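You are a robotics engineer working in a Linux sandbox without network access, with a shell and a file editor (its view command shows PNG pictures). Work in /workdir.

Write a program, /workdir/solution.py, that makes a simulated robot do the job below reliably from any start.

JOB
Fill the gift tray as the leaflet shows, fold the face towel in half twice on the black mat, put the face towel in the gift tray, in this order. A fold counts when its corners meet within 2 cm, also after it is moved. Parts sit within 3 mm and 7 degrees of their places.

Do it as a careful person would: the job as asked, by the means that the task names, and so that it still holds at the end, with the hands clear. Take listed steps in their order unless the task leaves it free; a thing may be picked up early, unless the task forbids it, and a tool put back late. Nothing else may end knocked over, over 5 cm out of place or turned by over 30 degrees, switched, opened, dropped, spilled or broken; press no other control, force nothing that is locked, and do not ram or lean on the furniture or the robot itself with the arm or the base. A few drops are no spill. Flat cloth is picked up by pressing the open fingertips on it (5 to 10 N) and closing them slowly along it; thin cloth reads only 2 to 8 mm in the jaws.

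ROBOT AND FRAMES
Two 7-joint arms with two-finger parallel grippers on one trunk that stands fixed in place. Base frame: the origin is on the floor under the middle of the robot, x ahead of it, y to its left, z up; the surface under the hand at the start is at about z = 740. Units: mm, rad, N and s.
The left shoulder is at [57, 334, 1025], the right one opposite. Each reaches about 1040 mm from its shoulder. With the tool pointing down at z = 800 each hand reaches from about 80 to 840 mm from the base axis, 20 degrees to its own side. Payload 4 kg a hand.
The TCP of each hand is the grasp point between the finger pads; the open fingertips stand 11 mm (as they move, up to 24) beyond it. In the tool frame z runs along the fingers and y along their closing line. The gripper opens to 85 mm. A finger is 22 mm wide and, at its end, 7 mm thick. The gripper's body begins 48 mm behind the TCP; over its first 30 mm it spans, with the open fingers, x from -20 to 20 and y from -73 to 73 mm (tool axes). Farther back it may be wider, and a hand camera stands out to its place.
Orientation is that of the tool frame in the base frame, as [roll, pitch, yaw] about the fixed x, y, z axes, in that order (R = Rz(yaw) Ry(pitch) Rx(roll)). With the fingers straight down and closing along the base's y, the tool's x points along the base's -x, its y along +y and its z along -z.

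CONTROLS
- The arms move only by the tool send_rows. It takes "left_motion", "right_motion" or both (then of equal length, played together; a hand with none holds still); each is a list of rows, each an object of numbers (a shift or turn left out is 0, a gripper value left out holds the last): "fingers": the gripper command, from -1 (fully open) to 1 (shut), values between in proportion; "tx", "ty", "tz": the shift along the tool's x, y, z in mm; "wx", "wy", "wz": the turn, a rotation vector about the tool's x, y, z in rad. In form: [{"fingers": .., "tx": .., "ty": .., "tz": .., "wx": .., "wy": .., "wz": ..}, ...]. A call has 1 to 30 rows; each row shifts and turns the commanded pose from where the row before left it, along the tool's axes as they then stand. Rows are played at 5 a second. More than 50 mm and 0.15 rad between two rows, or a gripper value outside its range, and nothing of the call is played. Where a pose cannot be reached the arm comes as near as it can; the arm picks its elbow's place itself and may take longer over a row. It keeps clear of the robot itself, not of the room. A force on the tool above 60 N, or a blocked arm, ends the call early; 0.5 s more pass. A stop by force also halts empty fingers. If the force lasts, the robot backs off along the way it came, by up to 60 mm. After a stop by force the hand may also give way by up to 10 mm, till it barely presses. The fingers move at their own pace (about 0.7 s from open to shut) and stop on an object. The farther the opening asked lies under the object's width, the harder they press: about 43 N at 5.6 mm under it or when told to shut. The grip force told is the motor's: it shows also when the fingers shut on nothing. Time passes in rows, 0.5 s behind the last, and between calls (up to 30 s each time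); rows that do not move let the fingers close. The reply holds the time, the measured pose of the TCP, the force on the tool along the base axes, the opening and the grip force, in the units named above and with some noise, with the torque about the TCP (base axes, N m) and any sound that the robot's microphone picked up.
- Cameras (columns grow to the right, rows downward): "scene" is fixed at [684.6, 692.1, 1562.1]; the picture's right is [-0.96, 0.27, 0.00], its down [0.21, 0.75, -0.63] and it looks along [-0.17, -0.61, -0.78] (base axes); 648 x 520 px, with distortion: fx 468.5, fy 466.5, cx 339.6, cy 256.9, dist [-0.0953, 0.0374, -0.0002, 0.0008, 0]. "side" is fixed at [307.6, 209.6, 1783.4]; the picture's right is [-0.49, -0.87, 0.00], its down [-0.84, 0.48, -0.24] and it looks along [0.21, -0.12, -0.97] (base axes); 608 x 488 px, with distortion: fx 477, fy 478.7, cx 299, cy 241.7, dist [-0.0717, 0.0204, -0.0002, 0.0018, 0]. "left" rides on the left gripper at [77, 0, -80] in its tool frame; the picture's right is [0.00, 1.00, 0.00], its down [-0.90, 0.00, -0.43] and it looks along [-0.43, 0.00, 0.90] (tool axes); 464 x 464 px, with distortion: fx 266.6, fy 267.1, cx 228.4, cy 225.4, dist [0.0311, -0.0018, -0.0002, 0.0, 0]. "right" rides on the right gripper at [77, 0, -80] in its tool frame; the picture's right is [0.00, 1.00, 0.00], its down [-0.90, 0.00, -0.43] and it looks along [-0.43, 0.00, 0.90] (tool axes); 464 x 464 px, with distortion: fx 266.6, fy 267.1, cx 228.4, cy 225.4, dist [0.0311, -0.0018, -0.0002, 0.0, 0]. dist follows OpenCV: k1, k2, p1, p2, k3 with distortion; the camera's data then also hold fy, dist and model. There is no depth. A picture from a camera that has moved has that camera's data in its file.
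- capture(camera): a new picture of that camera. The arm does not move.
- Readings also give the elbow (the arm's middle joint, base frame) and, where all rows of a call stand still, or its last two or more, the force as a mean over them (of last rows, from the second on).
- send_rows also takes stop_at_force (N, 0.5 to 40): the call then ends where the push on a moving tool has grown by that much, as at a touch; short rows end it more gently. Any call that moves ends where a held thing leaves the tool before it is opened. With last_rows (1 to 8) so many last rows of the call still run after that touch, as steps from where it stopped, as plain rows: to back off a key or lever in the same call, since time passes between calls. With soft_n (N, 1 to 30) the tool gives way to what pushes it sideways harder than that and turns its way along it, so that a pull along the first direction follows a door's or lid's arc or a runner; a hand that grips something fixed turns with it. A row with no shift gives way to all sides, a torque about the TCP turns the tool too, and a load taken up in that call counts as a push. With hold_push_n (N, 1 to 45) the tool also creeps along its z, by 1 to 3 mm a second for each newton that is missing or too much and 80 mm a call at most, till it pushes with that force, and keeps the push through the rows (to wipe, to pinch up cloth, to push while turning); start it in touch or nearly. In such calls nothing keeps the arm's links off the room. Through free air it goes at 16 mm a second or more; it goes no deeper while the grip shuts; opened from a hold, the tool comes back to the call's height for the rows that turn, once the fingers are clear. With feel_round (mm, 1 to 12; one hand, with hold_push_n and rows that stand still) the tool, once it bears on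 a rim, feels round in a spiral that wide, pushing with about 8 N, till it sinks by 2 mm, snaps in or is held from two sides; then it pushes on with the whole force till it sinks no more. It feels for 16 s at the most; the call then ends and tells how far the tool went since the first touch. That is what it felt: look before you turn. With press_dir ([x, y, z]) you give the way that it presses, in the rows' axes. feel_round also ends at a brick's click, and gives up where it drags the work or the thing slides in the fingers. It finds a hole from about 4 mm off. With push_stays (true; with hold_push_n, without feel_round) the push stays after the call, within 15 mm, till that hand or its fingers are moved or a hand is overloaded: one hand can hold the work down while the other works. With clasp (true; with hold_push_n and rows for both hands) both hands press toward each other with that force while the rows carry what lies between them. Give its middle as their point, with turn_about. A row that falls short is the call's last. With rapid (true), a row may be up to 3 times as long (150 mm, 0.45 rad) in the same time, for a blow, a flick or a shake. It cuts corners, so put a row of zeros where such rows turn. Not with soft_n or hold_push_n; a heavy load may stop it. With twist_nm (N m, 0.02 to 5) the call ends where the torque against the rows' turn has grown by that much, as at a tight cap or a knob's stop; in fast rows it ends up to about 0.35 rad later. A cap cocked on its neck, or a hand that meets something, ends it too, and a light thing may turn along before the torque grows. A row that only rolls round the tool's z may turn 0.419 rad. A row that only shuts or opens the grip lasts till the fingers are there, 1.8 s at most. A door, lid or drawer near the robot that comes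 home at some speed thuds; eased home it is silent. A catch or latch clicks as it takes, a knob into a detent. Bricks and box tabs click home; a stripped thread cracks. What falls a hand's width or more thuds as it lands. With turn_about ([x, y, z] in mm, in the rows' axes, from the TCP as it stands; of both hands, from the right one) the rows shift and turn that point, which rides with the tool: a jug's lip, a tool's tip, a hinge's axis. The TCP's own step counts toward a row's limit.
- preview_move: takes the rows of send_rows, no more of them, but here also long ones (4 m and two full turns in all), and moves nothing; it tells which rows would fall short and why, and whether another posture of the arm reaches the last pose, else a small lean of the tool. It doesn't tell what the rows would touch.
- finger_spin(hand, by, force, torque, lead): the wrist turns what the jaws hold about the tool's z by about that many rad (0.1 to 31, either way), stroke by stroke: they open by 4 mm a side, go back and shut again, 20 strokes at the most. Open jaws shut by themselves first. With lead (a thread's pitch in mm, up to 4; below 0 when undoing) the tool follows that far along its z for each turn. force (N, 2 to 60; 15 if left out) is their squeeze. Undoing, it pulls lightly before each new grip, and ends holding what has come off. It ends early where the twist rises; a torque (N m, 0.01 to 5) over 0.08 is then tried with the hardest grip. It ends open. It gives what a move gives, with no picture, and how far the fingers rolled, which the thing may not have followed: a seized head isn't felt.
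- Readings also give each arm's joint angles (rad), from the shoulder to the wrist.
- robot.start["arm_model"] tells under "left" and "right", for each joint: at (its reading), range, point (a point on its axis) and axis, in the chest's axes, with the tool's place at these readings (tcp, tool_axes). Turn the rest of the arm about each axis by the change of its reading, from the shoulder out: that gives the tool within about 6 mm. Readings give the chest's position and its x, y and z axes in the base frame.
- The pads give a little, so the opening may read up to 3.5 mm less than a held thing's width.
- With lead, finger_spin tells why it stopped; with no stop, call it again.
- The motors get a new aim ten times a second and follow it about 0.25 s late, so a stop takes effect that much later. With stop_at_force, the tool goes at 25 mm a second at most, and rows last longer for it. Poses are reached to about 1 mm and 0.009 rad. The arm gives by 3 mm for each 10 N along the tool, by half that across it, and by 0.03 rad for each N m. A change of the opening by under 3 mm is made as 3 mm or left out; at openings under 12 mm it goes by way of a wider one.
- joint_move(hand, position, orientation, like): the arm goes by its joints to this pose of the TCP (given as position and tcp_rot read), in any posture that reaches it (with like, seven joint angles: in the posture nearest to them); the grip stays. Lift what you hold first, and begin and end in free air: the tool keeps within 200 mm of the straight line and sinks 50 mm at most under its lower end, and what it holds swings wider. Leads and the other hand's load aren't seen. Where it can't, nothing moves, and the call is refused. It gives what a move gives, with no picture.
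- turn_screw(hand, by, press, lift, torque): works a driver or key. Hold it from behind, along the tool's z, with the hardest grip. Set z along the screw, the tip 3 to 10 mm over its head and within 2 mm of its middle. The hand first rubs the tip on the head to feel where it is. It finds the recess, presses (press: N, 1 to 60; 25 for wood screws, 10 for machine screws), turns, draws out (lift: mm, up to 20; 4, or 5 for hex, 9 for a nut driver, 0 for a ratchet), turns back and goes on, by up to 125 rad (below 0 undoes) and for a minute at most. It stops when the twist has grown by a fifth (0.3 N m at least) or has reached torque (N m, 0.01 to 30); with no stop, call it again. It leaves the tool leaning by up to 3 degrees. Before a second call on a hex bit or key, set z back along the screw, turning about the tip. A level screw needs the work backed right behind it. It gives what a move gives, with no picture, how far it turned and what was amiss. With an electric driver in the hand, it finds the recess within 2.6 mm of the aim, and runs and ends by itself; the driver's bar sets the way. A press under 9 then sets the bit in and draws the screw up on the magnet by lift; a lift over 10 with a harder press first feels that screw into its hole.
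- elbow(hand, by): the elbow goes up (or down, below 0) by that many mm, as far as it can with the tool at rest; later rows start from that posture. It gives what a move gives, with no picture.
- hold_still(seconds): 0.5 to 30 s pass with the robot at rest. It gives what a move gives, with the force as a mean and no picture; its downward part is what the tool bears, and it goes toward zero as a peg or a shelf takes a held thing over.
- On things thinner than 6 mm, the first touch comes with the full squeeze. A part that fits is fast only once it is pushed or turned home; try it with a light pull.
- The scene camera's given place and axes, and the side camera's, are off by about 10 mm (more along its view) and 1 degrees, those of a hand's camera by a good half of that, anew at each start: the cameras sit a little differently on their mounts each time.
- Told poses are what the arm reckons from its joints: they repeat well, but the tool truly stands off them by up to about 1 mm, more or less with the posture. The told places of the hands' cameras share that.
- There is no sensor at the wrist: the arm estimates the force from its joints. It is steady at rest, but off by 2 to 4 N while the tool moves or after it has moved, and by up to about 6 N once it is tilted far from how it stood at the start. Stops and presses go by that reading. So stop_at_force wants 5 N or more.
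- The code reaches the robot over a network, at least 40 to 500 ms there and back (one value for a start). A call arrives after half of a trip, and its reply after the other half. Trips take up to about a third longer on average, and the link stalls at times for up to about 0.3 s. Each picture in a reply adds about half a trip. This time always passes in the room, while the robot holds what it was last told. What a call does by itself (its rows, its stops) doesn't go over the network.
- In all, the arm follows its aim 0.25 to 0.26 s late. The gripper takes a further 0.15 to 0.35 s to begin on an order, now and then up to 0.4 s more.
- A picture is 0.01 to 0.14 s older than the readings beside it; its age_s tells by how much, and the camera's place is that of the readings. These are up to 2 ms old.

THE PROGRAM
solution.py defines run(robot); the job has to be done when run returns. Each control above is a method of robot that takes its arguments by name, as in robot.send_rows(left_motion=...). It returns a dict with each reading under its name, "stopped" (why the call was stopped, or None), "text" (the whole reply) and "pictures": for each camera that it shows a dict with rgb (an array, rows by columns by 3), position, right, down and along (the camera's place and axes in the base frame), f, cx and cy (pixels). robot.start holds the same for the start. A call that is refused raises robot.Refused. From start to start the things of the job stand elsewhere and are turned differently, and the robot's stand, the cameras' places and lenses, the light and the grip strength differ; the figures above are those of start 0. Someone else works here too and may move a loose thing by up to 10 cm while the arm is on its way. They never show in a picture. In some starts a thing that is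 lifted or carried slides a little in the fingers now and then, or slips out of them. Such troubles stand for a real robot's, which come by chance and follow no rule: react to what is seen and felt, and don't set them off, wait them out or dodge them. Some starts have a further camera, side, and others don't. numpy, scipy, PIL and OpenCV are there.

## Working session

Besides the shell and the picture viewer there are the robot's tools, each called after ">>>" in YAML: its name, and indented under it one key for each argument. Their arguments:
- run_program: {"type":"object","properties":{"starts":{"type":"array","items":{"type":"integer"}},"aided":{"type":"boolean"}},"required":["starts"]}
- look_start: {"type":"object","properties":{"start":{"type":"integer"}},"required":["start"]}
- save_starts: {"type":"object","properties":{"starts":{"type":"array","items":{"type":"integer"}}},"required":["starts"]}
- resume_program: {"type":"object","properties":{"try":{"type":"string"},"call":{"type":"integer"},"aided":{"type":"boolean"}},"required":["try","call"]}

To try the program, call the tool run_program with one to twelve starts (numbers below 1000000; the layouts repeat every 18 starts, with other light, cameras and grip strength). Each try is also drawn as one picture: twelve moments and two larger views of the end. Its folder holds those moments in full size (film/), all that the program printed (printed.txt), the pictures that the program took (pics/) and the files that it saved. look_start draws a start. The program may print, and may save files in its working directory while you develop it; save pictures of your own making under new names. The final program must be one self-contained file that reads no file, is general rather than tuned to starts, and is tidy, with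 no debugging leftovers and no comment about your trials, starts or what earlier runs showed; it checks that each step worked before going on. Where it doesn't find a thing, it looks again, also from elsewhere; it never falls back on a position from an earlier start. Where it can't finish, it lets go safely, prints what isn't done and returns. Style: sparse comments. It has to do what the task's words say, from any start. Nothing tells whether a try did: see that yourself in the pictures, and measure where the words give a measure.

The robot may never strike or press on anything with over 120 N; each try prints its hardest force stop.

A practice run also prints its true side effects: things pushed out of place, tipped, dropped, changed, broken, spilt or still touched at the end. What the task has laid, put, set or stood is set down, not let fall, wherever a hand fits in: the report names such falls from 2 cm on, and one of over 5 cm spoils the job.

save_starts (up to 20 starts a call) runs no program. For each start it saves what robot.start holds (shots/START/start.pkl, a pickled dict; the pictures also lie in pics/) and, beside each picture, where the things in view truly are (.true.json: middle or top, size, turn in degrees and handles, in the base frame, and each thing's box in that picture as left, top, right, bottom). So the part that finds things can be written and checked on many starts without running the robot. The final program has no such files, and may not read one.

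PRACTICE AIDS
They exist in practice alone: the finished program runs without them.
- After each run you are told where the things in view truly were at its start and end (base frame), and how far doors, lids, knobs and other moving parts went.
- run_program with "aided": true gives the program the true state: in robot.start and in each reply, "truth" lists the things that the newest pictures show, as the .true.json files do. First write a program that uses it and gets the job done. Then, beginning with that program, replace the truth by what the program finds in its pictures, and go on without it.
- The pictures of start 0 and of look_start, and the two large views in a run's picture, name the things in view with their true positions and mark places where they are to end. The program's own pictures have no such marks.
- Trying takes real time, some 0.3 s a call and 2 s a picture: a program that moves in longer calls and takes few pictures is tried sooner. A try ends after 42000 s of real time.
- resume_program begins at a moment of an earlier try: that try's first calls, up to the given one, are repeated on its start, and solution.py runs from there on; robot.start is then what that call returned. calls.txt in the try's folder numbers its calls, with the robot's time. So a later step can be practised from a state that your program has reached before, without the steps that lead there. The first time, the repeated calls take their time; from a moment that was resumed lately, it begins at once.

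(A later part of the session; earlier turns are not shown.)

```bash
cd /workdir && mkdir -p dev view && cat > dev/summ.py <<'E'
import pickle, json, glob, sys, numpy as np, cv2
for s in range(18):
    d=pickle.load(open(f'shots/{s}/start.pkl','rb'))
    th={}
    for f in glob.glob(f'shots/{s}/pics/*.true.json'):
        for t in json.load(open(f))['things']:
            th[(t['name'],'top' in t, tuple(t.get('centre',t.get('top'))))]=t
    print('==',s,list(d['pictures']),d['left_position'],d['right_position'],d['chest position'], d['pictures']['scene']['position'], d['pictures']['left']['rgb'].shape, d['pictures']['left']['f'],d['pictures']['scene']['rgb'].shape)
    for k,t in th.items():
        if k[0] in('gift tray','face cream jar','serum bottle','wrapped soap','lip balm','roll-on perfume','face towel','black mat'):
            print('  ',{a:b for a,b in t.items() if a not in('box','corners')})
        else: print('     other',k[0],k[2])
E
python3 dev/summ.py | grep -v other | sed "s/\.0//g; s/'//g"
python3 - <<'E'
import cv2,numpy as np
for name,cam in (('scene','scene'),('left','left'),('right','right')):
  for h in range(2):
    ims=[cv2.resize(cv2.imread(f'/workdir/shots/{s}/pics/000_{cam}.png'),(648,520) if cam=='scene' else (560,560)) for s in range(9*h,9*h+9)]
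    for i,im in enumerate(ims): cv2.putText(im,str(9*h+i),(5,25),0,1,(0,0,255),2)
    cv2.imwrite(f'/workdir/view/{name}{h}.png',np.vstack([np.hstack(ims[3*i:3*i+3]) for i in range(3)]))
E
```

```text
== 0 [scene, right, left, side] [463.6, 283.6, 1020.7] [453.4, -76.3, 1082.4] [-0.1, 0.1, 1024.8] [ 684.6  692.1 1562.1] (464, 464, 3) 266.6 (520, 648, 3)
   {name: gift tray, centre: [573, -137, 757], size: [192, 306, 30], yaw: -176, tilt: 1, foot_top_z: [740, 773]}
   {name: face cream jar, centre: [689, 401, 762], size: [43, 43, 44], yaw: -8, tilt: 0, foot_top_z: [740, 784]}
   {name: serum bottle, centre: [845, 311, 784], size: [28, 28, 88], yaw: 141, tilt: 0, foot_top_z: [740, 828]}
   {name: wrapped soap, centre: [486, 378, 765], size: [20, 50, 50], yaw: -40, tilt: 0, foot_top_z: [740, 790]}
   {name: lip balm, centre: [420, 386, 773], size: [18, 18, 67], yaw: 75, tilt: 0, foot_top_z: [740, 807]}
   {name: roll-on perfume, centre: [836, 421, 780], size: [22, 22, 80], yaw: -174, tilt: 0, foot_top_z: [740, 820]}
   {name: face towel, centre: [643, 217, 760], top_z: 814, own_corners: [[579, 207, 745], [629, 109, 747], [777, 289, 743], [529, 328, 745]], lies_open: 0.41}
   {name: black mat, top: [575, 130, 742], size: [430, 340], yaw: 90}
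   {name: gift tray, top: [571, -104, 747], size: [178, 226], yaw: 4}
== 1 [scene, right, left, side] [342.2, 535.4, 1090] [480.7, -254.4, 1081.2] [-0, 0.1, 1024.9] [ 509.1 -844.3 1471.9] (464, 464, 3) 266.6 (520, 648, 3)
   {name: gift tray, centre: [627, -392, 755], size: [192, 306, 30], yaw: -93, tilt: 0, foot_top_z: [740, 770]}
   {name: face cream jar, centre: [612, 232, 762], size: [43, 43, 44], yaw: -157, tilt: 0, foot_top_z: [740, 784]}
   {name: serum bottle, centre: [798, 262, 784], size: [28, 28, 88], yaw: -156, tilt: 0, foot_top_z: [740, 828]}
   {name: wrapped soap, centre: [728, 224, 765], size: [20, 50, 50], yaw: 98, tilt: 0, foot_top_z: [740, 790]}
   {name: lip balm, centre: [519, 206, 773], size: [18, 18, 67], yaw: -70, tilt: 0, foot_top_z: [740, 807]}
   {name: roll-on perfume, centre: [757, 167, 780], size: [22, 22, 80], yaw: -138, tilt: 0, foot_top_z: [740, 820]}
   {name: face towel, centre: [545, 12, 760], top_z: 805, own_corners: [[479, -6, 745], [544, -93, 747], [674, 88, 747], [426, 71, 747]], lies_open: 0.36}
   {name: black mat, top: [575, -20, 742], size: [430, 340], yaw: 90}
   {name: gift tray, top: [594, -390, 745], size: [178, 226], yaw: 87}
== 2 [scene, right, left, side] [429.7, 162.9, 1080.9] [494.5, -226.4, 1034.7] [0, 0.1, 1024.8] [ 141.8 -805.1 1334.3] (464, 464, 3) 266.6 (520, 648, 3)
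   {name: gift tray, centre: [440, -274, 757], size: [192, 306, 30], yaw: -68, tilt: 1, foot_top_z: [740, 773]}
   {name: face cream jar, centre: [258, 226, 762], size: [43, 43, 44], yaw: 107, tilt: 0, foot_top_z: [740, 784]}
   {name: serum bottle, centre: [610, 88, 784], size: [28, 28, 88], yaw: 80, tilt: 0, foot_top_z: [740, 828]}
   {name: wrapped soap, centre: [486, 246, 765], size: [20, 50, 50], yaw: -91, tilt: 0, foot_top_z: [740, 790]}
   {name: lip balm, centre: [695, 143, 773], size: [18, 18, 67], yaw: -59, tilt: 0, foot_top_z: [740, 807]}
   {name: roll-on perfume, centre: [684, 216, 780], size: [22, 22, 80], yaw: -34, tilt: 0, foot_top_z: [740, 820]}
   {name: face towel, centre: [419, 46, 761], top_z: 808, own_corners: [[342, 9, 745], [441, -55, 748], [524, 168, 746], [299, 73, 745]], lies_open: 0.36}
   {name: black mat, top: [425, -20, 742], size: [430, 340], yaw: 90}
   {name: gift tray, top: [410, -286, 746], size: [178, 226], yaw: 112}
== 3 [scene, right, left, side] [467.8, 276, 1027.6] [450.4, -92, 1071.1] [0.1, -0.1, 1024.8] [ 459.6  783.7 1407.2] (464, 464, 3) 266.6 (520, 648, 3)
   {name: gift tray, centre: [522, -100, 757], size: [192, 306, 30], yaw: 176, tilt: 1, foot_top_z: [740, 774]}
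   {name: face cream jar, centre: [550, 367, 762], size: [43, 43, 44], yaw: 24, tilt: 0, foot_top_z: [740, 784]}
   {name: serum bottle, centre: [709, 163, 784], size: [28, 28, 88], yaw: -111, tilt: 0, foot_top_z: [740, 828]}
   {name: wrapped soap, centre: [411, 393, 765], size: [20, 50, 50], yaw: -135, tilt: 0, foot_top_z: [740, 790]}
   {name: lip balm, centre: [492, 439, 773], size: [18, 18, 67], yaw: 109, tilt: 0, foot_top_z: [740, 807]}
   {name: roll-on perfume, centre: [660, 388, 780], size: [22, 22, 80], yaw: -154, tilt: 0, foot_top_z: [740, 820]}
   {name: face towel, centre: [542, 227, 764], top_z: 816, own_corners: [[480, 208, 745], [559, 125, 747], [629, 344, 746], [463, 192, 790]], lies_open: 0.3}
   {name: black mat, top: [525, 130, 742], size: [430, 340], yaw: 90}
   {name: gift tray, top: [524, -67, 747], size: [178, 226], yaw: -4}
== 4 [scene, right, left, side] [480.9, 253, 1018.8] [437.1, -143.9, 1085.2] [-0.1, 0.1, 1024.9] [ -96.3  930.3 1566.7] (464, 464, 3) 266.6 (520, 648, 3)
   {name: gift tray, centre: [593, -261, 755], size: [192, 306, 30], yaw: 86, tilt: 0, foot_top_z: [740, 770]}
   {name: face cream jar, centre: [729, 394, 762], size: [43, 43, 44], yaw: -72, tilt: 0, foot_top_z: [740, 784]}
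   {name: serum bottle, centre: [526, 377, 784], size: [28, 28, 88], yaw: -140, tilt: 0, foot_top_z: [740, 828]}
   {name: wrapped soap, centre: [459, 387, 765], size: [20, 50, 50], yaw: -97, tilt: 0, foot_top_z: [740, 790]}
   {name: lip balm, centre: [574, 370, 773], size: [18, 18, 67], yaw: 128, tilt: 0, foot_top_z: [740, 807]}
   {name: roll-on perfume, centre: [619, 383, 780], size: [22, 22, 80], yaw: -17, tilt: 0, foot_top_z: [740, 820]}
   {name: face towel, centre: [605, 156, 762], top_z: 802, own_corners: [[529, 155, 745], [593, 57, 747], [725, 237, 745], [512, 150, 764]], lies_open: 0.3}
   {name: black mat, top: [575, 130, 742], size: [430, 340], yaw: 90}
   {name: gift tray, top: [625, -263, 745], size: [178, 226], yaw: -94}
== 5 [scene, right, left, side] [372.2, 682.7, 1036.9] [509.2, -188.5, 1031.3] [-0.2, 0, 1024.8] [ 895.5 -546.1 1546.6] (464, 464, 3) 266.6 (520, 648, 3)
   {name: gift tray, centre: [580, -205, 756], size: [192, 306, 30], yaw: 109, tilt: 1, foot_top_z: [740, 773]}
   {name: face cream jar, centre: [484, 408, 762], size: [43, 43, 44], yaw: 98, tilt: 0, foot_top_z: [740, 784]}
   {name: serum bottle, centre: [702, 334, 784], size: [28, 28, 88], yaw: -96, tilt: 0, foot_top_z: [740, 828]}
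   {name: wrapped soap, centre: [603, 354, 765], size: [20, 50, 50], yaw: -63, tilt: 0, foot_top_z: [740, 790]}
   {name: lip balm, centre: [546, 332, 773], size: [18, 18, 67], yaw: 15, tilt: 0, foot_top_z: [740, 807]}
   {name: roll-on perfume, centre: [678, 385, 780], size: [22, 22, 80], yaw: 13, tilt: 0, foot_top_z: [740, 820]}
   {name: face towel, centre: [546, 150, 760], top_z: 806, own_corners: [[470, 143, 745], [538, 49, 746], [664, 240, 745], [439, 163, 769]], lies_open: 0.31}
   {name: black mat, top: [575, 80, 742], size: [430, 340], yaw: 90}
   {name: gift tray, top: [610, -194, 746], size: [178, 226], yaw: -71}
== 6 [scene, right, left, side] [485, 245.4, 1072.4] [498.5, -216.7, 1030.2] [-0.1, -0, 1024.9] [-393.8  977.9 1950.6] (464, 464, 3) 266.6 (520, 648, 3)
   {name: gift tray, centre: [542, -226, 756], size: [192, 306, 30], yaw: 79, tilt: 1, foot_top_z: [740, 772]}
   {name: face cream jar, centre: [562, 367, 762], size: [43, 43, 44], yaw: -72, tilt: 0, foot_top_z: [740, 784]}
   {name: serum bottle, centre: [465, 363, 784], size: [28, 28, 88], yaw: 45, tilt: 0, foot_top_z: [740, 828]}
   {name: wrapped soap, centre: [412, 354, 765], size: [20, 50, 50], yaw: -11, tilt: 0, foot_top_z: [740, 790]}
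   {name: lip balm, centre: [620, 310, 773], size: [18, 18, 67], yaw: -19, tilt: 0, foot_top_z: [740, 807]}
   {name: roll-on perfume, centre: [675, 378, 780], size: [22, 22, 80], yaw: -180, tilt: 0, foot_top_z: [740, 820]}
   {name: face towel, centre: [520, 81, 761], top_z: 805, own_corners: [[448, 63, 745], [521, -24, 748], [649, 167, 746], [408, 129, 762]], lies_open: 0.35}
   {name: black mat, top: [525, 80, 742], size: [430, 340], yaw: 90}
   {name: gift tray, top: [574, -232, 746], size: [178, 226], yaw: -101}
== 7 [scene, right, left, side] [521.1, 153.2, 1004.6] [505.3, -199.7, 1003.7] [0.1, -0.1, 1024.8] [ 155.6  936.2 1585.3] (464, 464, 3) 266.6 (520, 648, 3)
   {name: gift tray, centre: [547, -275, 757], size: [192, 306, 30], yaw: 43, tilt: 1, foot_top_z: [740, 773]}
   {name: face cream jar, centre: [343, 90, 763], size: [43, 43, 44], yaw: 162, tilt: 4, foot_top_z: [740, 787]}
   {name: serum bottle, centre: [602, 237, 784], size: [28, 28, 88], yaw: -104, tilt: 0, foot_top_z: [740, 828]}
   {name: wrapped soap, centre: [454, 261, 765], size: [20, 50, 50], yaw: 54, tilt: 0, foot_top_z: [740, 790]}
   {name: lip balm, centre: [346, 259, 773], size: [18, 18, 67], yaw: 58, tilt: 0, foot_top_z: [740, 807]}
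   {name: roll-on perfume, centre: [540, 212, 780], size: [22, 22, 80], yaw: 48, tilt: 0, foot_top_z: [740, 820]}
   {name: face towel, centre: [586, 7, 762], top_z: 811, own_corners: [[522, -30, 745], [625, -83, 748], [653, 141, 747], [523, -19, 795]], lies_open: 0.3}
   {name: black mat, top: [525, -20, 742], size: [430, 340], yaw: 90}
   {name: gift tray, top: [569, -299, 746], size: [178, 226], yaw: -137}
== 8 [scene, right, left, side] [514.6, 173.9, 1031.5] [448.3, -306.8, 1077.2] [0.1, -0, 1024.8] [-454.8 1523.6 2109.5] (464, 464, 3) 266.6 (520, 648, 3)
   {name: gift tray, centre: [439, -332, 756], size: [192, 306, 30], yaw: -107, tilt: 0, foot_top_z: [740, 772]}
   {name: face cream jar, centre: [380, 269, 762], size: [43, 43, 44], yaw: 27, tilt: 0, foot_top_z: [740, 784]}
   {name: serum bottle, centre: [616, 120, 784], size: [28, 28, 88], yaw: 11, tilt: 0, foot_top_z: [740, 828]}
   {name: wrapped soap, centre: [568, 266, 765], size: [20, 50, 50], yaw: 100, tilt: 0, foot_top_z: [740, 790]}
   {name: lip balm, centre: [448, 246, 773], size: [18, 18, 67], yaw: 132, tilt: 0, foot_top_z: [740, 807]}
   {name: roll-on perfume, centre: [303, 209, 780], size: [22, 22, 80], yaw: 67, tilt: 0, foot_top_z: [740, 820]}
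   {name: face towel, centre: [440, 45, 761], top_z: 800, own_corners: [[374, 8, 745], [475, -53, 748], [513, 172, 746], [347, 8, 768]], lies_open: 0.31}
   {name: black mat, top: [425, -20, 742], size: [430, 340], yaw: 90}
   {name: gift tray, top: [408, -323, 746], size: [178, 226], yaw: 73}
== 9 [scene, right, left, side] [499.3, 215.1, 1009.7] [502.5, -207, 1012.6] [0, 0.1, 1025] [ -587.7 -1120.9  1793.4] (464, 464, 3) 266.6 (520, 648, 3)
   {name: gift tray, centre: [443, -302, 755], size: [192, 306, 30], yaw: 87, tilt: 0, foot_top_z: [740, 770]}
   {name: face cream jar, centre: [435, 269, 762], size: [43, 43, 44], yaw: 122, tilt: 0, foot_top_z: [740, 784]}
   {name: serum bottle, centre: [241, 321, 784], size: [28, 28, 88], yaw: -170, tilt: 0, foot_top_z: [740, 828]}
   {name: wrapped soap, centre: [234, 43, 765], size: [20, 50, 50], yaw: -174, tilt: 0, foot_top_z: [740, 790]}
   {name: lip balm, centre: [339, 305, 773], size: [18, 18, 67], yaw: -172, tilt: 0, foot_top_z: [740, 807]}
   {name: roll-on perfume, centre: [586, 323, 780], size: [22, 22, 80], yaw: -89, tilt: 0, foot_top_z: [740, 820]}
   {name: face towel, centre: [431, 105, 762], top_z: 813, own_corners: [[367, 90, 745], [440, 3, 748], [531, 211, 746], [350, 79, 782]], lies_open: 0.3}
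   {name: black mat, top: [425, 30, 742], size: [430, 340], yaw: 90}
   {name: gift tray, top: [476, -303, 745], size: [178, 226], yaw: -93}
== 10 [scene, right, left, side] [409.7, 209.1, 1090.1] [513.3, -179.7, 1028.2] [-0.2, -0.1, 1024.9] [-153.7 -769.4 2249.6] (464, 464, 3) 266.6 (520, 648, 3)
   {name: gift tray, centre: [527, -235, 756], size: [192, 306, 30], yaw: -165, tilt: 0, foot_top_z: [740, 773]}
   {name: face cream jar, centre: [409, 390, 762], size: [43, 43, 44], yaw: -123, tilt: 0, foot_top_z: [740, 784]}
   {name: serum bottle, centre: [615, 351, 784], size: [28, 28, 88], yaw: 48, tilt: 0, foot_top_z: [740, 828]}
   {name: wrapped soap, centre: [355, 311, 765], size: [20, 50, 50], yaw: 82, tilt: 0, foot_top_z: [740, 790]}
   {name: lip balm, centre: [496, 352, 773], size: [18, 18, 67], yaw: 157, tilt: 0, foot_top_z: [740, 807]}
   {name: roll-on perfume, centre: [707, 287, 780], size: [22, 22, 80], yaw: -125, tilt: 0, foot_top_z: [740, 820]}
   {name: face towel, centre: [519, 146, 762], top_z: 804, own_corners: [[440, 136, 745], [519, 42, 749], [629, 239, 746], [433, 265, 745]], lies_open: 0.35}
   {name: black mat, top: [525, 80, 742], size: [430, 340], yaw: 90}
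   {name: gift tray, top: [519, -204, 747], size: [178, 226], yaw: 15}
== 11 [scene, right, left, side] [502.8, 205.4, 1013] [495.1, -224.6, 1018.1] [0.1, -0.1, 1024.9] [ 445.1 -767.1 1405.1] (464, 464, 3) 266.6 (520, 648, 3)
   {name: gift tray, centre: [585, -238, 757], size: [192, 306, 30], yaw: -12, tilt: 1, foot_top_z: [740, 773]}
   {name: face cream jar, centre: [740, 304, 762], size: [43, 43, 44], yaw: 93, tilt: 0, foot_top_z: [740, 784]}
   {name: serum bottle, centre: [622, 272, 784], size: [28, 28, 88], yaw: -59, tilt: 0, foot_top_z: [740, 828]}
   {name: wrapped soap, centre: [477, 293, 765], size: [20, 50, 50], yaw: -137, tilt: 0, foot_top_z: [740, 790]}
   {name: lip balm, centre: [390, 252, 773], size: [18, 18, 67], yaw: -176, tilt: 0, foot_top_z: [740, 807]}
   {name: roll-on perfume, centre: [674, 287, 780], size: [22, 22, 80], yaw: 87, tilt: 0, foot_top_z: [740, 820]}
   {name: face towel, centre: [578, 121, 761], top_z: 798, own_corners: [[500, 136, 745], [549, 25, 748], [707, 187, 746], [473, 151, 771]], lies_open: 0.3}
   {name: black mat, top: [575, 30, 742], size: [430, 340], yaw: 90}
   {name: gift tray, top: [578, -269, 746], size: [178, 226], yaw: 168}
== 12 [scene, right, left, side] [533.8, 102.3, 997.1] [416.2, -194.5, 1079.8] [0.1, 0.1, 1024.8] [-112.6 -422.9 1567.8] (464, 464, 3) 266.6 (520, 648, 3)
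   {name: gift tray, centre: [400, -268, 757], size: [192, 306, 30], yaw: -171, tilt: 1, foot_top_z: [740, 773]}
   {name: face cream jar, centre: [485, 308, 762], size: [43, 43, 44], yaw: -137, tilt: 0, foot_top_z: [740, 784]}
   {name: serum bottle, centre: [298, 220, 784], size: [28, 28, 88], yaw: 176, tilt: 0, foot_top_z: [740, 828]}
   {name: wrapped soap, centre: [428, 223, 765], size: [20, 50, 50], yaw: 134, tilt: 0, foot_top_z: [740, 790]}
   {name: lip balm, centre: [673, 164, 773], size: [18, 18, 67], yaw: 19, tilt: 0, foot_top_z: [740, 807]}
   {name: roll-on perfume, centre: [355, 245, 780], size: [22, 22, 80], yaw: -149, tilt: 0, foot_top_z: [740, 820]}
   {name: face towel, centre: [414, 48, 762], top_z: 803, own_corners: [[325, 41, 745], [392, -51, 747], [558, 99, 751], [331, 55, 781]], lies_open: 0.32}
   {name: black mat, top: [425, -20, 742], size: [430, 340], yaw: 90}
   {name: gift tray, top: [395, -236, 747], size: [178, 226], yaw: 9}
== 13 [scene, right, left, side] [267.6, 607.5, 1068.9] [516.9, -167.5, 1003.3] [-0.1, 0, 1024.7] [ 215.8  936.7 1423.5] (464, 464, 3) 266.6 (520, 648, 3)
   {name: gift tray, centre: [568, -149, 756], size: [192, 306, 30], yaw: -139, tilt: 0, foot_top_z: [740, 773]}
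   {name: face cream jar, centre: [534, 404, 762], size: [43, 43, 44], yaw: -168, tilt: 0, foot_top_z: [740, 784]}
   {name: serum bottle, centre: [838, 413, 784], size: [28, 28, 88], yaw: -102, tilt: 0, foot_top_z: [740, 828]}
   {name: wrapped soap, centre: [685, 434, 765], size: [20, 50, 50], yaw: -159, tilt: 0, foot_top_z: [740, 790]}
   {name: lip balm, centre: [734, 391, 773], size: [18, 18, 67], yaw: 120, tilt: 0, foot_top_z: [740, 807]}
   {name: roll-on perfume, centre: [671, 366, 780], size: [22, 22, 80], yaw: 76, tilt: 0, foot_top_z: [740, 820]}
   {name: face towel, centre: [570, 196, 762], top_z: 809, own_corners: [[504, 183, 745], [570, 93, 749], [685, 296, 746], [464, 242, 755]], lies_open: 0.33}
   {name: black mat, top: [575, 130, 742], size: [430, 340], yaw: 90}
   {name: gift tray, top: [546, -124, 747], size: [178, 226], yaw: 41}
== 14 [scene, right, left, side] [361.4, 695.3, 1025.8] [528.1, -127.3, 1002.9] [0.2, 0.1, 1024.8] [ 483.6  763.3 1742.6] (464, 464, 3) 266.6 (520, 648, 3)
   {name: gift tray, centre: [454, -187, 757], size: [192, 306, 30], yaw: 143, tilt: 0, foot_top_z: [740, 773]}
   {name: face cream jar, centre: [773, 272, 762], size: [43, 43, 44], yaw: -2, tilt: 0, foot_top_z: [740, 784]}
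   {name: serum bottle, centre: [651, 352, 784], size: [28, 28, 88], yaw: 66, tilt: 0, foot_top_z: [740, 828]}
   {name: wrapped soap, centre: [514, 362, 765], size: [20, 50, 50], yaw: -25, tilt: 0, foot_top_z: [740, 790]}
   {name: lip balm, centre: [437, 340, 773], size: [18, 18, 67], yaw: 6, tilt: 0, foot_top_z: [740, 807]}
   {name: roll-on perfume, centre: [282, 352, 780], size: [22, 22, 80], yaw: -56, tilt: 0, foot_top_z: [740, 820]}
   {name: face towel, centre: [431, 173, 763], top_z: 820, own_corners: [[375, 150, 745], [455, 73, 747], [508, 297, 746], [366, 129, 769]], lies_open: 0.3}
   {name: black mat, top: [425, 80, 742], size: [430, 340], yaw: 90}
   {name: gift tray, top: [474, -161, 747], size: [178, 226], yaw: -37}
== 15 [scene, right, left, side] [448.6, 600.9, 1031.2] [438.6, -320.7, 1089.1] [0.1, -0, 1025] [ 109.6  824.8 1528.4] (464, 464, 3) 266.6 (520, 648, 3)
   {name: gift tray, centre: [464, -341, 756], size: [192, 306, 30], yaw: 143, tilt: 0, foot_top_z: [740, 773]}
   {name: face cream jar, centre: [728, 226, 762], size: [43, 43, 44], yaw: 47, tilt: 0, foot_top_z: [740, 784]}
   {name: serum bottle, centre: [515, 223, 784], size: [28, 28, 88], yaw: -65, tilt: 0, foot_top_z: [740, 828]}
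   {name: wrapped soap, centre: [350, 236, 765], size: [20, 50, 50], yaw: 15, tilt: 0, foot_top_z: [740, 790]}
   {name: lip balm, centre: [449, 215, 773], size: [18, 18, 67], yaw: -22, tilt: 0, foot_top_z: [740, 807]}
   {name: roll-on perfume, centre: [665, 137, 780], size: [22, 22, 80], yaw: -144, tilt: 0, foot_top_z: [740, 820]}
   {name: face towel, centre: [409, 46, 760], top_z: 800, own_corners: [[344, -9, 745], [453, -49, 748], [486, 183, 746], [285, 39, 758]], lies_open: 0.35}
   {name: black mat, top: [475, -20, 742], size: [430, 340], yaw: 90}
   {name: gift tray, top: [484, -315, 746], size: [178, 226], yaw: -37}
== 16 [scene, right, left, side] [435, 149, 1087] [500.4, -214.4, 1007.5] [-0.1, -0.2, 1024.9] [ 252.5  685.6 1360.8] (464, 464, 3) 266.6 (520, 648, 3)
   {name: gift tray, centre: [570, -228, 757], size: [192, 306, 30], yaw: -61, tilt: 1, foot_top_z: [740, 773]}
   {name: face cream jar, centre: [594, 322, 762], size: [43, 43, 44], yaw: -95, tilt: 0, foot_top_z: [740, 784]}
   {name: serum bottle, centre: [511, 304, 784], size: [28, 28, 88], yaw: -103, tilt: 0, foot_top_z: [740, 828]}
   {name: wrapped soap, centre: [458, 260, 765], size: [20, 50, 50], yaw: -87, tilt: 0, foot_top_z: [740, 790]}
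   {name: lip balm, centre: [831, 121, 773], size: [18, 18, 67], yaw: 26, tilt: 0, foot_top_z: [740, 807]}
   {name: roll-on perfume, centre: [758, 291, 780], size: [22, 22, 80], yaw: -74, tilt: 0, foot_top_z: [740, 820]}
   {name: face towel, centre: [516, 129, 762], top_z: 800, own_corners: [[455, 99, 745], [545, 30, 748], [590, 262, 744], [420, 95, 784]], lies_open: 0.31}
   {name: black mat, top: [575, 30, 742], size: [430, 340], yaw: 90}
   {name: gift tray, top: [542, -244, 746], size: [178, 226], yaw: 119}
== 17 [scene, right, left, side] [507.2, 301.3, 1025.6] [448, -104.6, 1077.4] [0.1, 0.1, 1024.8] [ -16.9  315.6 1587.9] (464, 464, 3) 266.6 (520, 648, 3)
   {name: gift tray, centre: [540, -208, 756], size: [192, 306, 30], yaw: 25, tilt: 0, foot_top_z: [740, 773]}
   {name: face cream jar, centre: [602, 366, 762], size: [43, 43, 44], yaw: -135, tilt: 0, foot_top_z: [740, 784]}
   {name: serum bottle, centre: [483, 310, 784], size: [28, 28, 88], yaw: -101, tilt: 0, foot_top_z: [740, 828]}
   {name: wrapped soap, centre: [344, 351, 765], size: [20, 50, 50], yaw: -128, tilt: 0, foot_top_z: [740, 790]}
   {name: lip balm, centre: [432, 372, 773], size: [18, 18, 67], yaw: -58, tilt: 0, foot_top_z: [740, 807]}
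   {name: roll-on perfume, centre: [429, 331, 780], size: [22, 22, 80], yaw: -93, tilt: 0, foot_top_z: [740, 820]}
   {name: face towel, centre: [476, 131, 760], top_z: 805, own_corners: [[386, 110, 745], [469, 24, 746], [600, 224, 746], [364, 168, 760]], lies_open: 0.35}
   {name: black mat, top: [525, 80, 742], size: [430, 340], yaw: 90}
   {name: gift tray, top: [554, -237, 746], size: [178, 226], yaw: -155}
```

View /workdir/view/scene0.png

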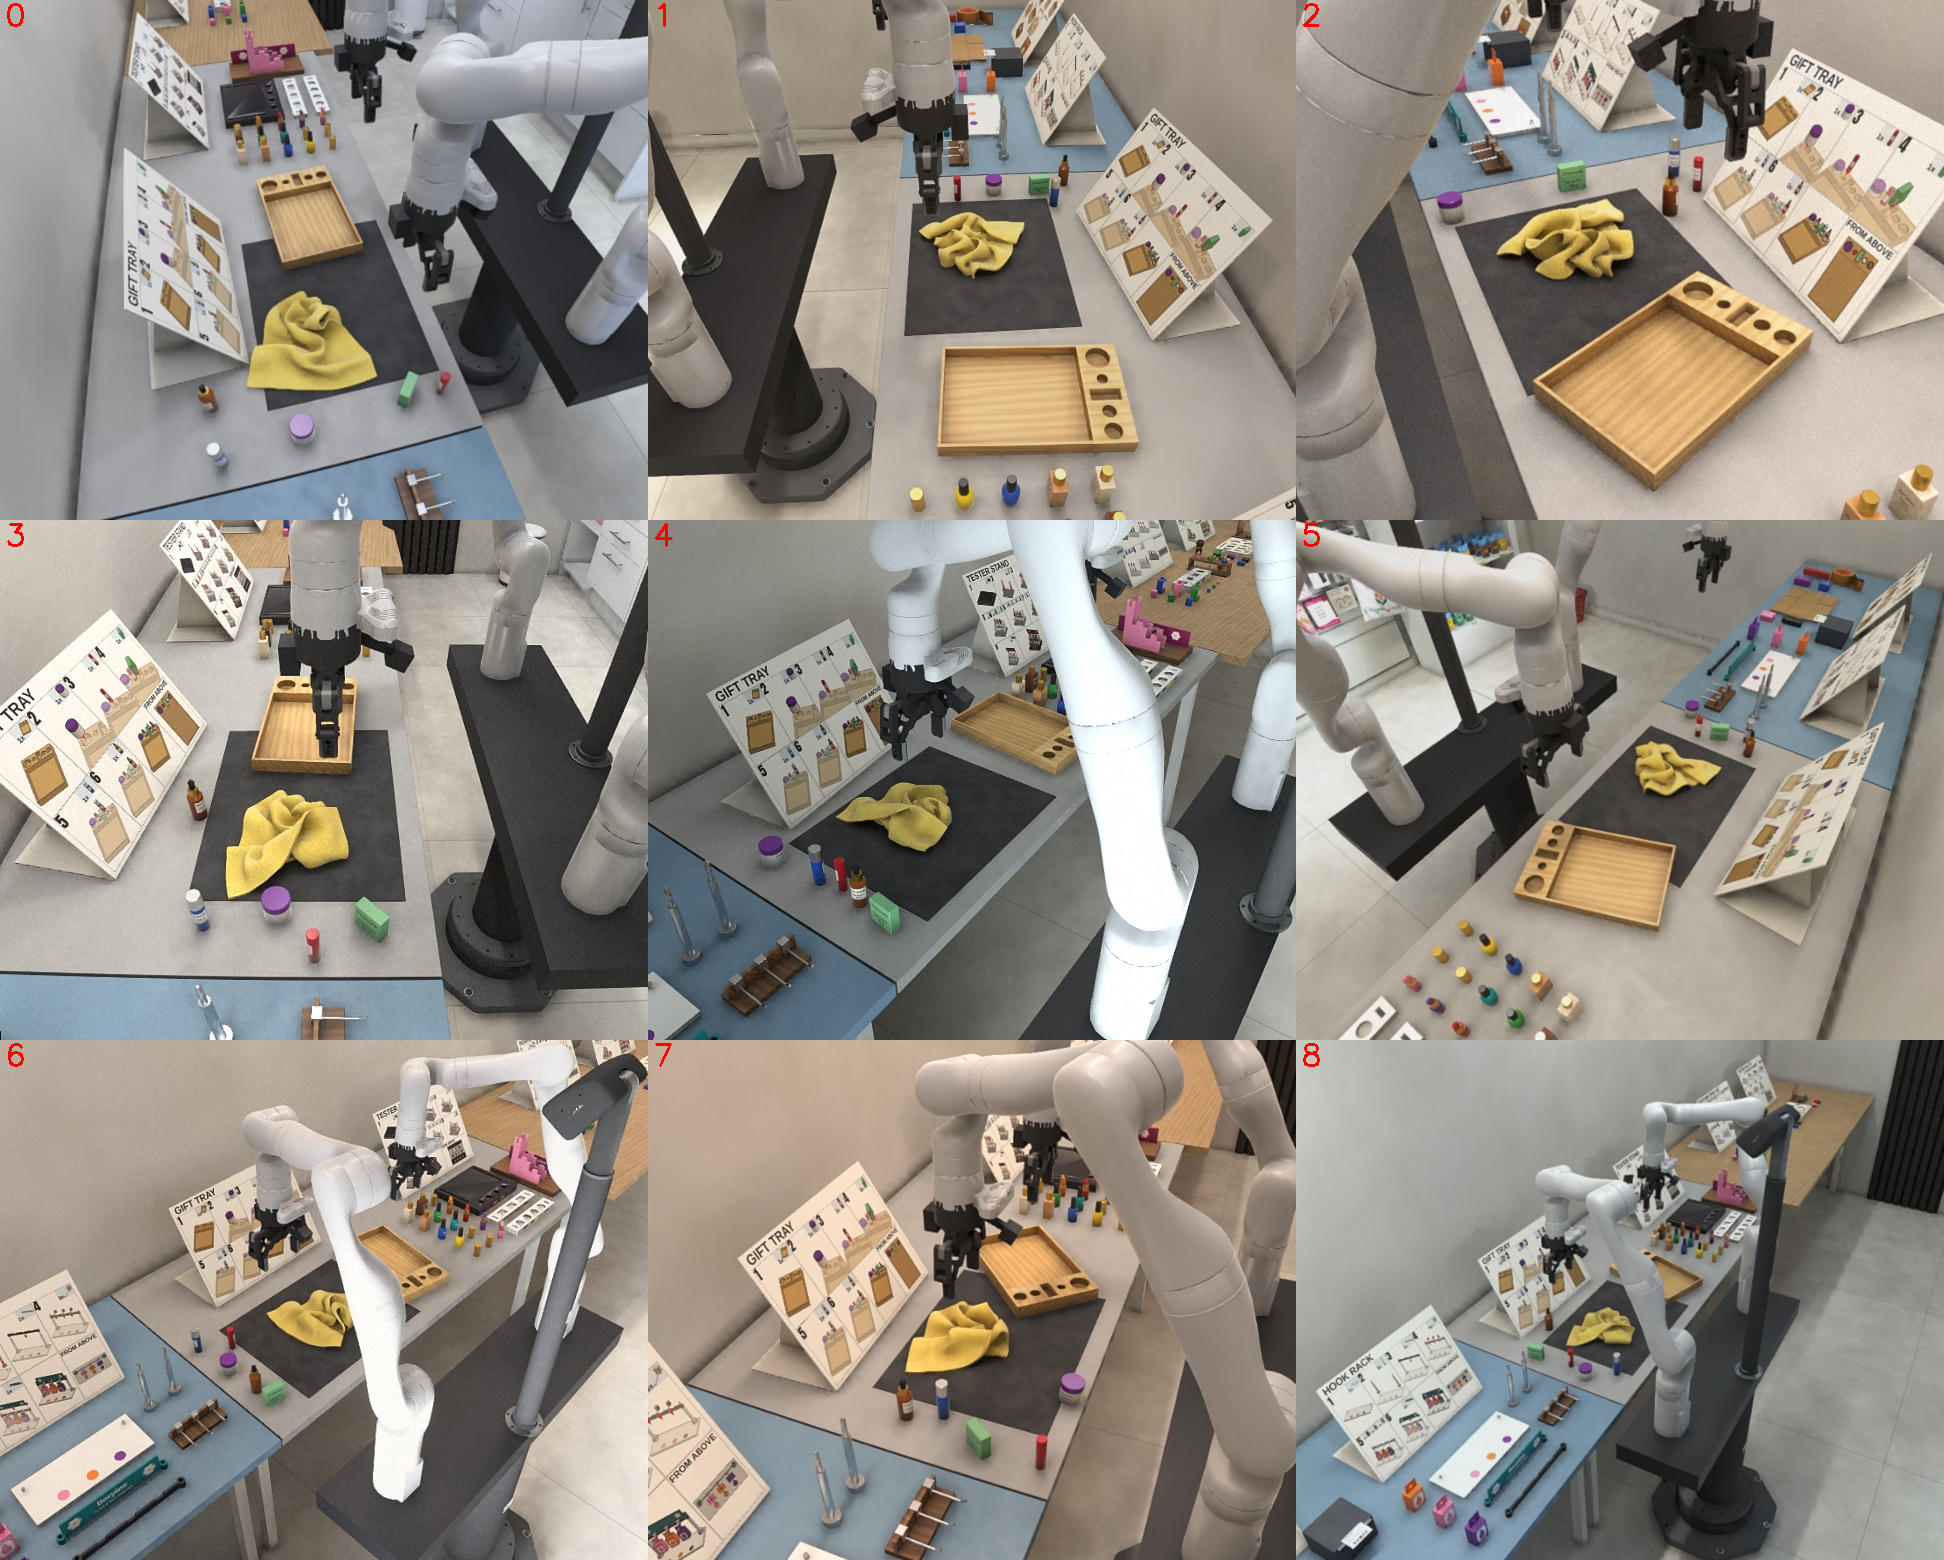

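View /workdir/view/scene1.png

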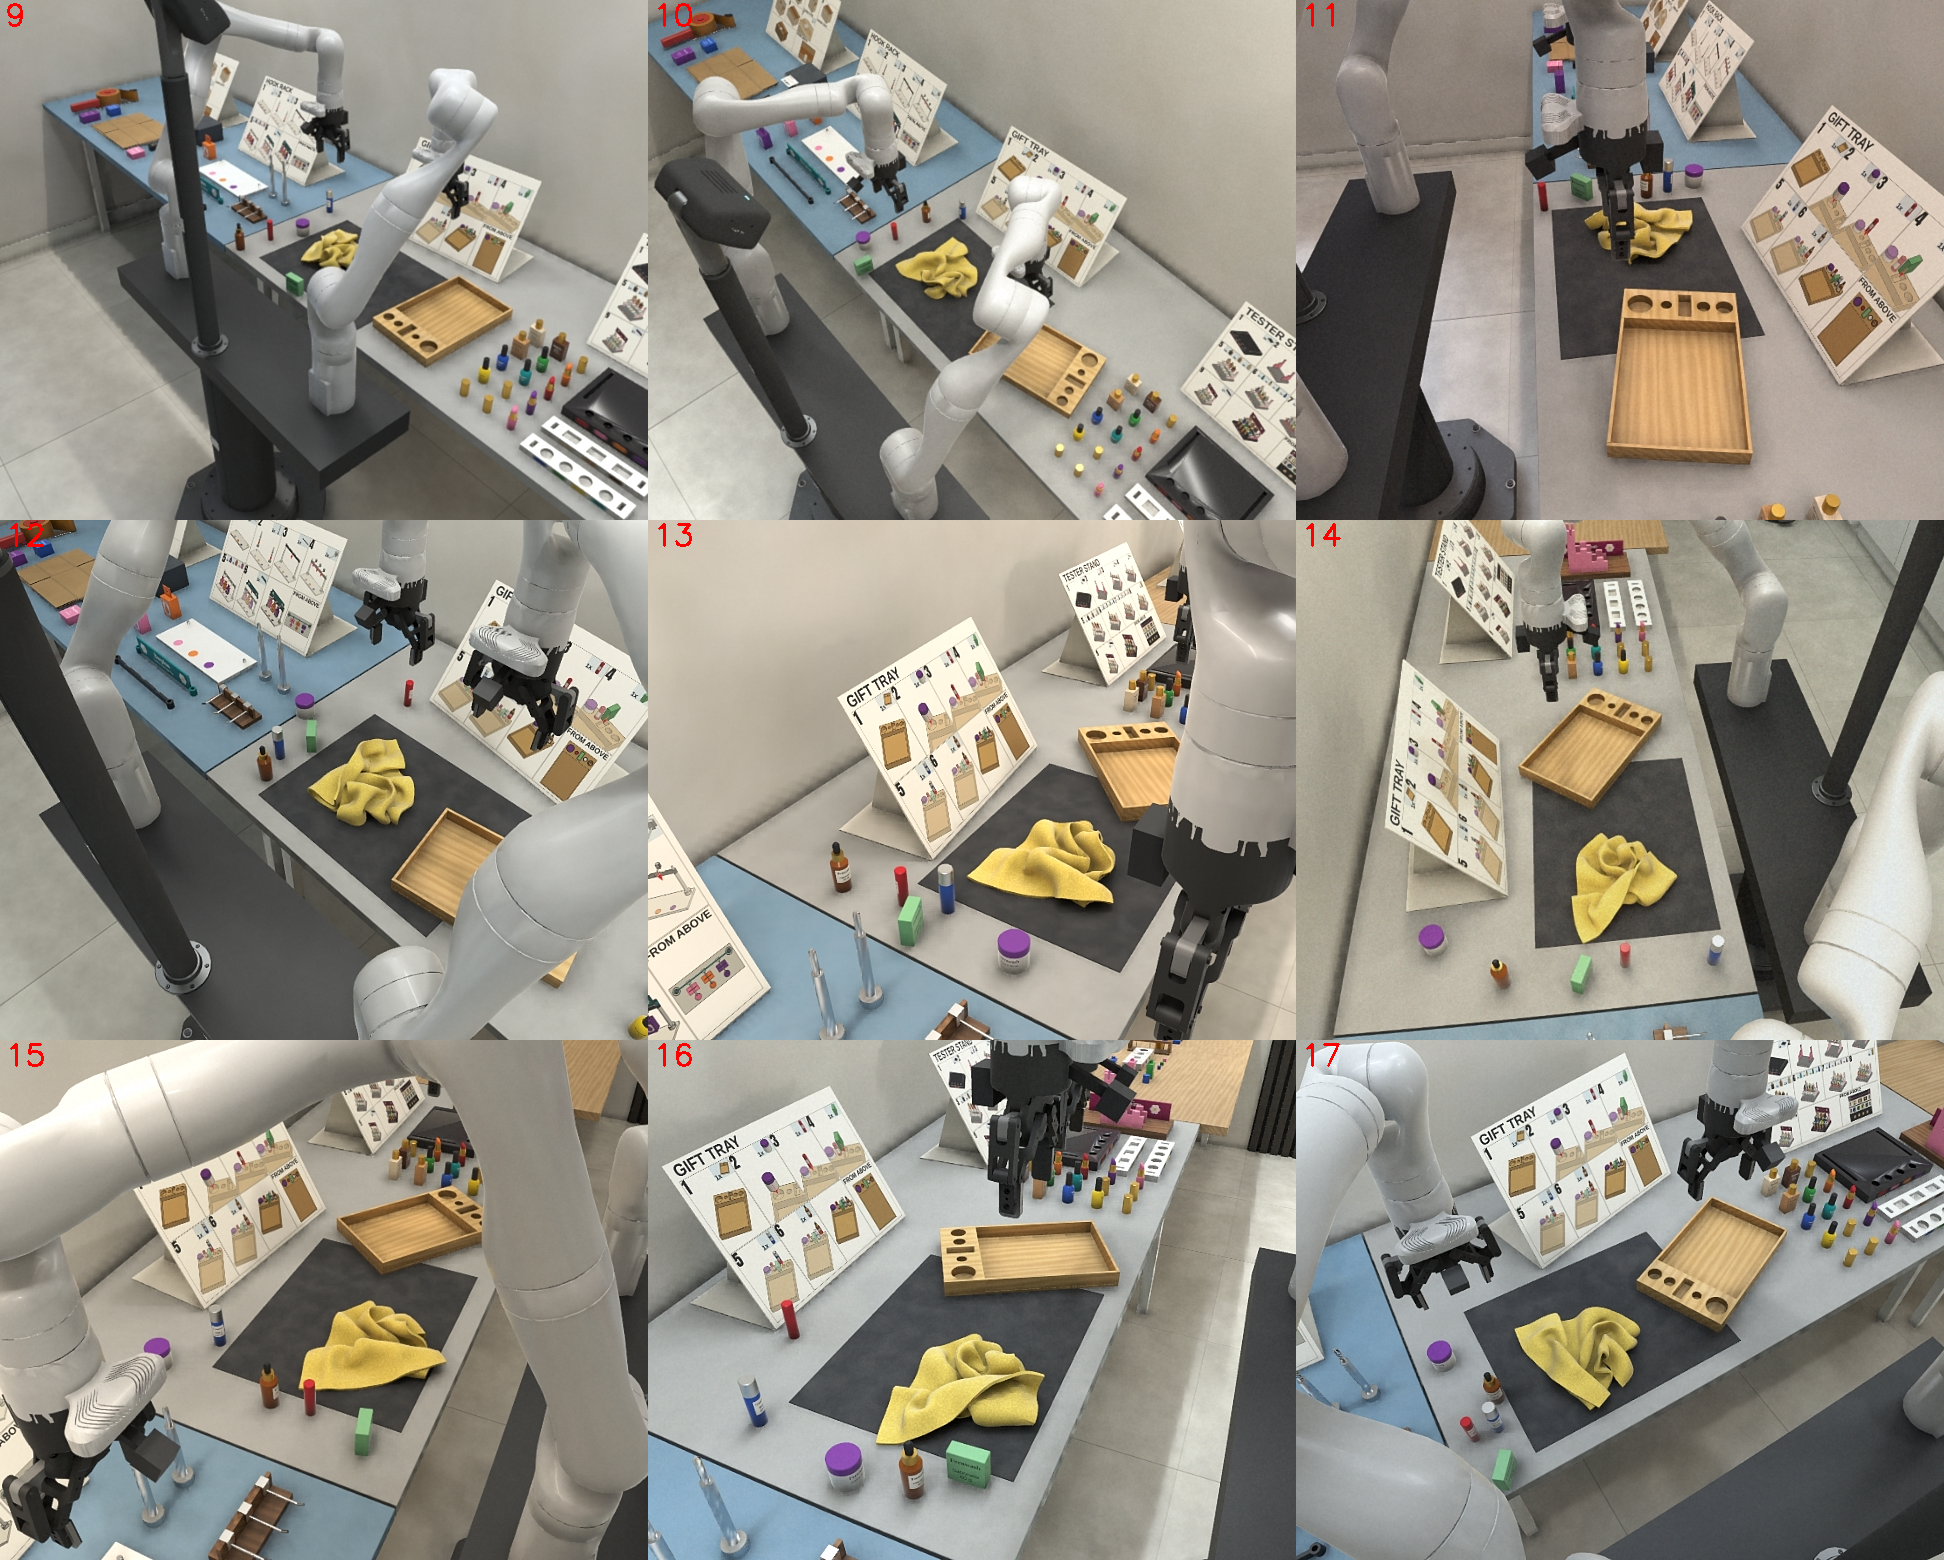

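```bash
cd /workdir && cat > dev/base.py <<'E'
import numpy as np
import cv2
from scipy.spatial.transform import Rotation as Rot

TABLE = 740.0
SIDES = ("left", "right")


def unit(v):
    v = np.asarray(v, float)
    return v / (np.linalg.norm(v) + 1e-12)


def down(yaw=0.0, lean=0.0):
    """Tool axes, fingers down, turned by yaw; lean tips the fingers towards the tool's -x."""
    return (Rot.from_euler("z", yaw) * Rot.from_euler("y", np.pi - lean)).as_matrix()


class Arms:
    def __init__(self, robot):
        self.robot = robot
        self.last = robot.start
        self.aim = {}
        for s in SIDES:
            self.sync(s)

    def pos(self, s):
        return np.array(self.last[s + "_position"], float)

    def rot(self, s):
        return Rot.from_euler("xyz", self.last[s + "_tcp_rot"]).as_matrix()

    def sync(self, s):
        self.aim[s] = (self.pos(s), self.rot(s))

    def rows(self, s, p, R, n):
        p0, R0 = self.aim[s]
        w = Rot.from_matrix(R0.T @ R).as_rotvec() / n
        out = []
        for i in range(n):
            Ri = R0 @ Rot.from_rotvec(w * i).as_matrix()
            t = Ri.T @ (np.asarray(p, float) - p0) / n
            out.append(dict(zip(("tx", "ty", "tz", "wx", "wy", "wz"), map(float, (*t, *w)))))
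        return out

    def go(self, s, p, R, step=40, **kw):
        self.sync(s)
        p0, R0 = self.aim[s]
        n = int(max(1, np.ceil(np.linalg.norm(p - p0) / step), np.ceil(Rot.from_matrix(R0.T @ R).magnitude() / 0.14)))
        rows = self.rows(s, p, R, n)
        for i in range(0, n, 30):
            self.last = self.robot.send_rows(**{s + "_motion": rows[i:i + 30]}, **kw)
        return self.last
E
cat dev/base.py > solution.py; cat >> solution.py <<'E'

def run(robot):
    import time
    print([m for m in dir(robot) if not m.startswith('_')])
    a = Arms(robot)
    t=time.time()
    r = a.go('right', np.array([560,-250,1000.]), down(0))
    print(r['text'], list(r), list(r['pictures']), time.time()-t)
    r = robot.capture(camera='right'); print(r['text'], list(r['pictures']))
    for y,z,x,l in ((130,1000,700,0.5),(220,1000,760,0.45),(40,1000,760,0.45),(220,930,720,0.45),(40,930,720,0.45)):
        t=time.time()
        r = a.go('left', np.array([x,y,z*1.]), down(0,l))
        print(r['text'], time.time()-t)
        robot.capture(camera='left')
    print(robot.preview_move(left_motion=[{'tx':-400}]))
E
```

```text
(no output)
```

>>> run_program:
  starts: [4]
  aided: true

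```text
start 4: the program ran to its end; ended at 13 s after 13 calls; force stops 0; side effects: none; picture: runs/002_start4/film.png
truly, at the start (base frame, mm): gift tray middle [593.0, -261.0, 755.0], turned 86.0 degrees; face cream jar middle [729.0, 394.0, 762.0], turned -72.0 degrees; serum bottle middle [526.0, 377.0, 784.0], turned -140.0 degrees; wrapped soap middle [459.0, 387.0, 765.0], turned -97.0 degrees; lip balm middle [574.0, 370.0, 773.0], turned 128.0 degrees; roll-on perfume middle [619.0, 383.0, 780.0], turned -17.0 degrees; face towel middle [605.0, 156.0, 762.0], its own corners [[529.0, 155.0, 745.0], [593.0, 57.0, 747.0], [725.0, 237.0, 745.0], [512.0, 150.0, 764.0]], 30% lying open; black mat top [575.0, 130.0, 742.0], turned 90.0 degrees; gift tray top [625.0, -263.0, 745.0], turned -94.0 degrees; saddle hook middle [506.0, 535.0, 771.0], turned -90.0 degrees; saddle hook middle [506.0, 580.0, 771.0], turned -90.0 degrees; lipstick cap middle [440.0, -405.0, 760.0], turned 90.0 degrees; rack post middle [655.0, 555.0, 818.0], turned 90.0 degrees; yellow nail polish middle [506.0, -405.0, 774.0], turned -90.0 degrees; hook holder middle [527.0, 580.0, 760.0], turned -90.0 degrees; blue nail polish middle [572.0, -405.0, 774.0], turned -90.0 degrees
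truly, at the end (base frame, mm): gift tray middle [593.0, -261.0, 755.0], turned 86.0 degrees; face cream jar middle [729.0, 394.0, 762.0], turned -72.0 degrees; serum bottle middle [526.0, 377.0, 784.0], turned -140.0 degrees; wrapped soap middle [459.0, 387.0, 765.0], turned -97.0 degrees; lip balm middle [574.0, 370.0, 773.0], turned 128.0 degrees; roll-on perfume middle [619.0, 383.0, 780.0], turned -17.0 degrees; face towel middle [605.0, 156.0, 762.0], its own corners [[529.0, 155.0, 745.0], [593.0, 57.0, 747.0], [725.0, 237.0, 745.0], [512.0, 150.0, 764.0]], 30% lying open; black mat top [575.0, 130.0, 742.0], turned 90.0 degrees; gift tray top [625.0, -263.0, 745.0], turned -94.0 degrees; gift tray leaflet middle [890.0, 120.0, 873.0], turned -83.0 degrees; blue nail polish middle [572.0, -405.0, 774.0], turned -90.0 degrees; yellow nail polish middle [506.0, -405.0, 774.0], turned -90.0 degrees; beige foundation bottle middle [638.0, -405.0, 776.0], turned -90.0 degrees; lipstick cap middle [440.0, -405.0, 760.0], turned 90.0 degrees; cream foundation bottle middle [704.0, -405.0, 776.0], turned -90.0 degrees; teal nail polish middle [572.0, -470.0, 774.0], turned -90.0 degrees
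oulder); short by 279.0 mm and 0.0 rad; no clear posture reaches the last pose from here)', 'truth': [{'name': 'gift tray', 'centre': [593.0, -261.0, 755.0], 'size': [192.0, 306.0, 30.0], 'yaw': 86.0, 'tilt': 0, 'foot_top_z': [740.0, 770.0]}, {'name': 'face cream jar', 'centre': [729.0, 394.0, 762.0], 'size': [43.0, 43.0, 44.0], 'yaw': -72.0, 'tilt': 0, 'foot_top_z': [740.0, 784.0]}, {'name': 'serum bottle', 'centre': [526.0, 377.0, 784.0], 'size': [28.0, 28.0, 88.0], 'yaw': -140.0, 'tilt': 0, 'foot_top_z': [740.0, 828.0]}, {'name': 'wrapped soap', 'centre': [459.0, 387.0, 765.0], 'size': [20.0, 50.0, 50.0], 'yaw': -97.0, 'tilt': 0, 'foot_top_z': [740.0, 790.0]}, {'name': 'lip balm', 'centre': [574.0, 370.0, 773.0], 'size': [18.0, 18.0, 67.0], 'yaw': 128.0, 'tilt': 0, 'foot_top_z': [740.0, 807.0]}, {'name': 'roll-on perfume', 'centre': [619.0, 383.0, 780.0], 'size': [22.0, 22.0, 80.0], 'yaw': -17.0, 'tilt': 0, 'foot_top_z': [740.0, 820.0]}, {'name': 'face towel', 'centre': [605.0, 156.0, 762.0], 'corners': [[510.0, 217.0, 756.0], [591.0, 57.0, 761.0], [653.0, 77.0, 761.0], [725.0, 237.0, 745.0]], 'top_z': 802.0, 'own_corners': [[529.0, 155.0, 745.0], [593.0, 57.0, 747.0], [725.0, 237.0, 745.0], [512.0, 150.0, 764.0]], 'lies_open': 0.3}, {'name': 'black mat', 'top': [575.0, 130.0, 742.0], 'size': [430.0, 340.0], 'yaw': 90.0}, {'name': 'gift tray', 'top': [625.0, -263.0, 745.0], 'size': [178.0, 226.0], 'yaw': -94.0}, {'name': 'gift tray leaflet', 'centre': [890.0, 120.0, 873.0], 'size': [420.0, 193.0, 265.0], 'yaw': -83.0, 'tilt': 0, 'foot_top_z': [740.0, 1005.0]}, {'name': 'blue nail polish', 'centre': [572.0, -405.0, 774.0], 'size': [26.0, 26.0, 68.0], 'yaw': -90.0, 'tilt': 0, 'foot_top_z': [740.0, 808.0]}, {'name': 'yellow nail polish', 'centre': [506.0, -405.0, 774.0],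 'size': [26.0, 26.0, 68.0], 'yaw': -90.0, 'tilt': 0, 'foot_top_z': [740.0, 808.0]}, {'name': 'beige foundation bottle', 'centre': [638.0, -405.0, 776.0], 'size': [34.0, 22.0, 72.0], 'yaw': -90.0, 'tilt': 0, 'foot_top_z': [740.0, 812.0]}, {'name': 'lipstick cap', 'centre': [440.0, -405.0, 760.0], 'size': [20.0, 20.0, 40.0], 'yaw': 90.0, 'tilt': 0, 'foot_top_z': [740.0, 780.0]}, {'name': 'cream foundation bottle', 'centre': [704.0, -405.0, 776.0], 'size': [34.0, 22.0, 72.0], 'yaw': -90.0, 'tilt': 0, 'foot_top_z': [740.0, 812.0]}, {'name': 'teal nail polish', 'centre': [572.0, -470.0, 774.0], 'size': [26.0, 26.0, 68.0], 'yaw': -90.0, 'tilt': 0, 'foot_top_z': [740.0, 808.0]}], 'pictures': {}}
```

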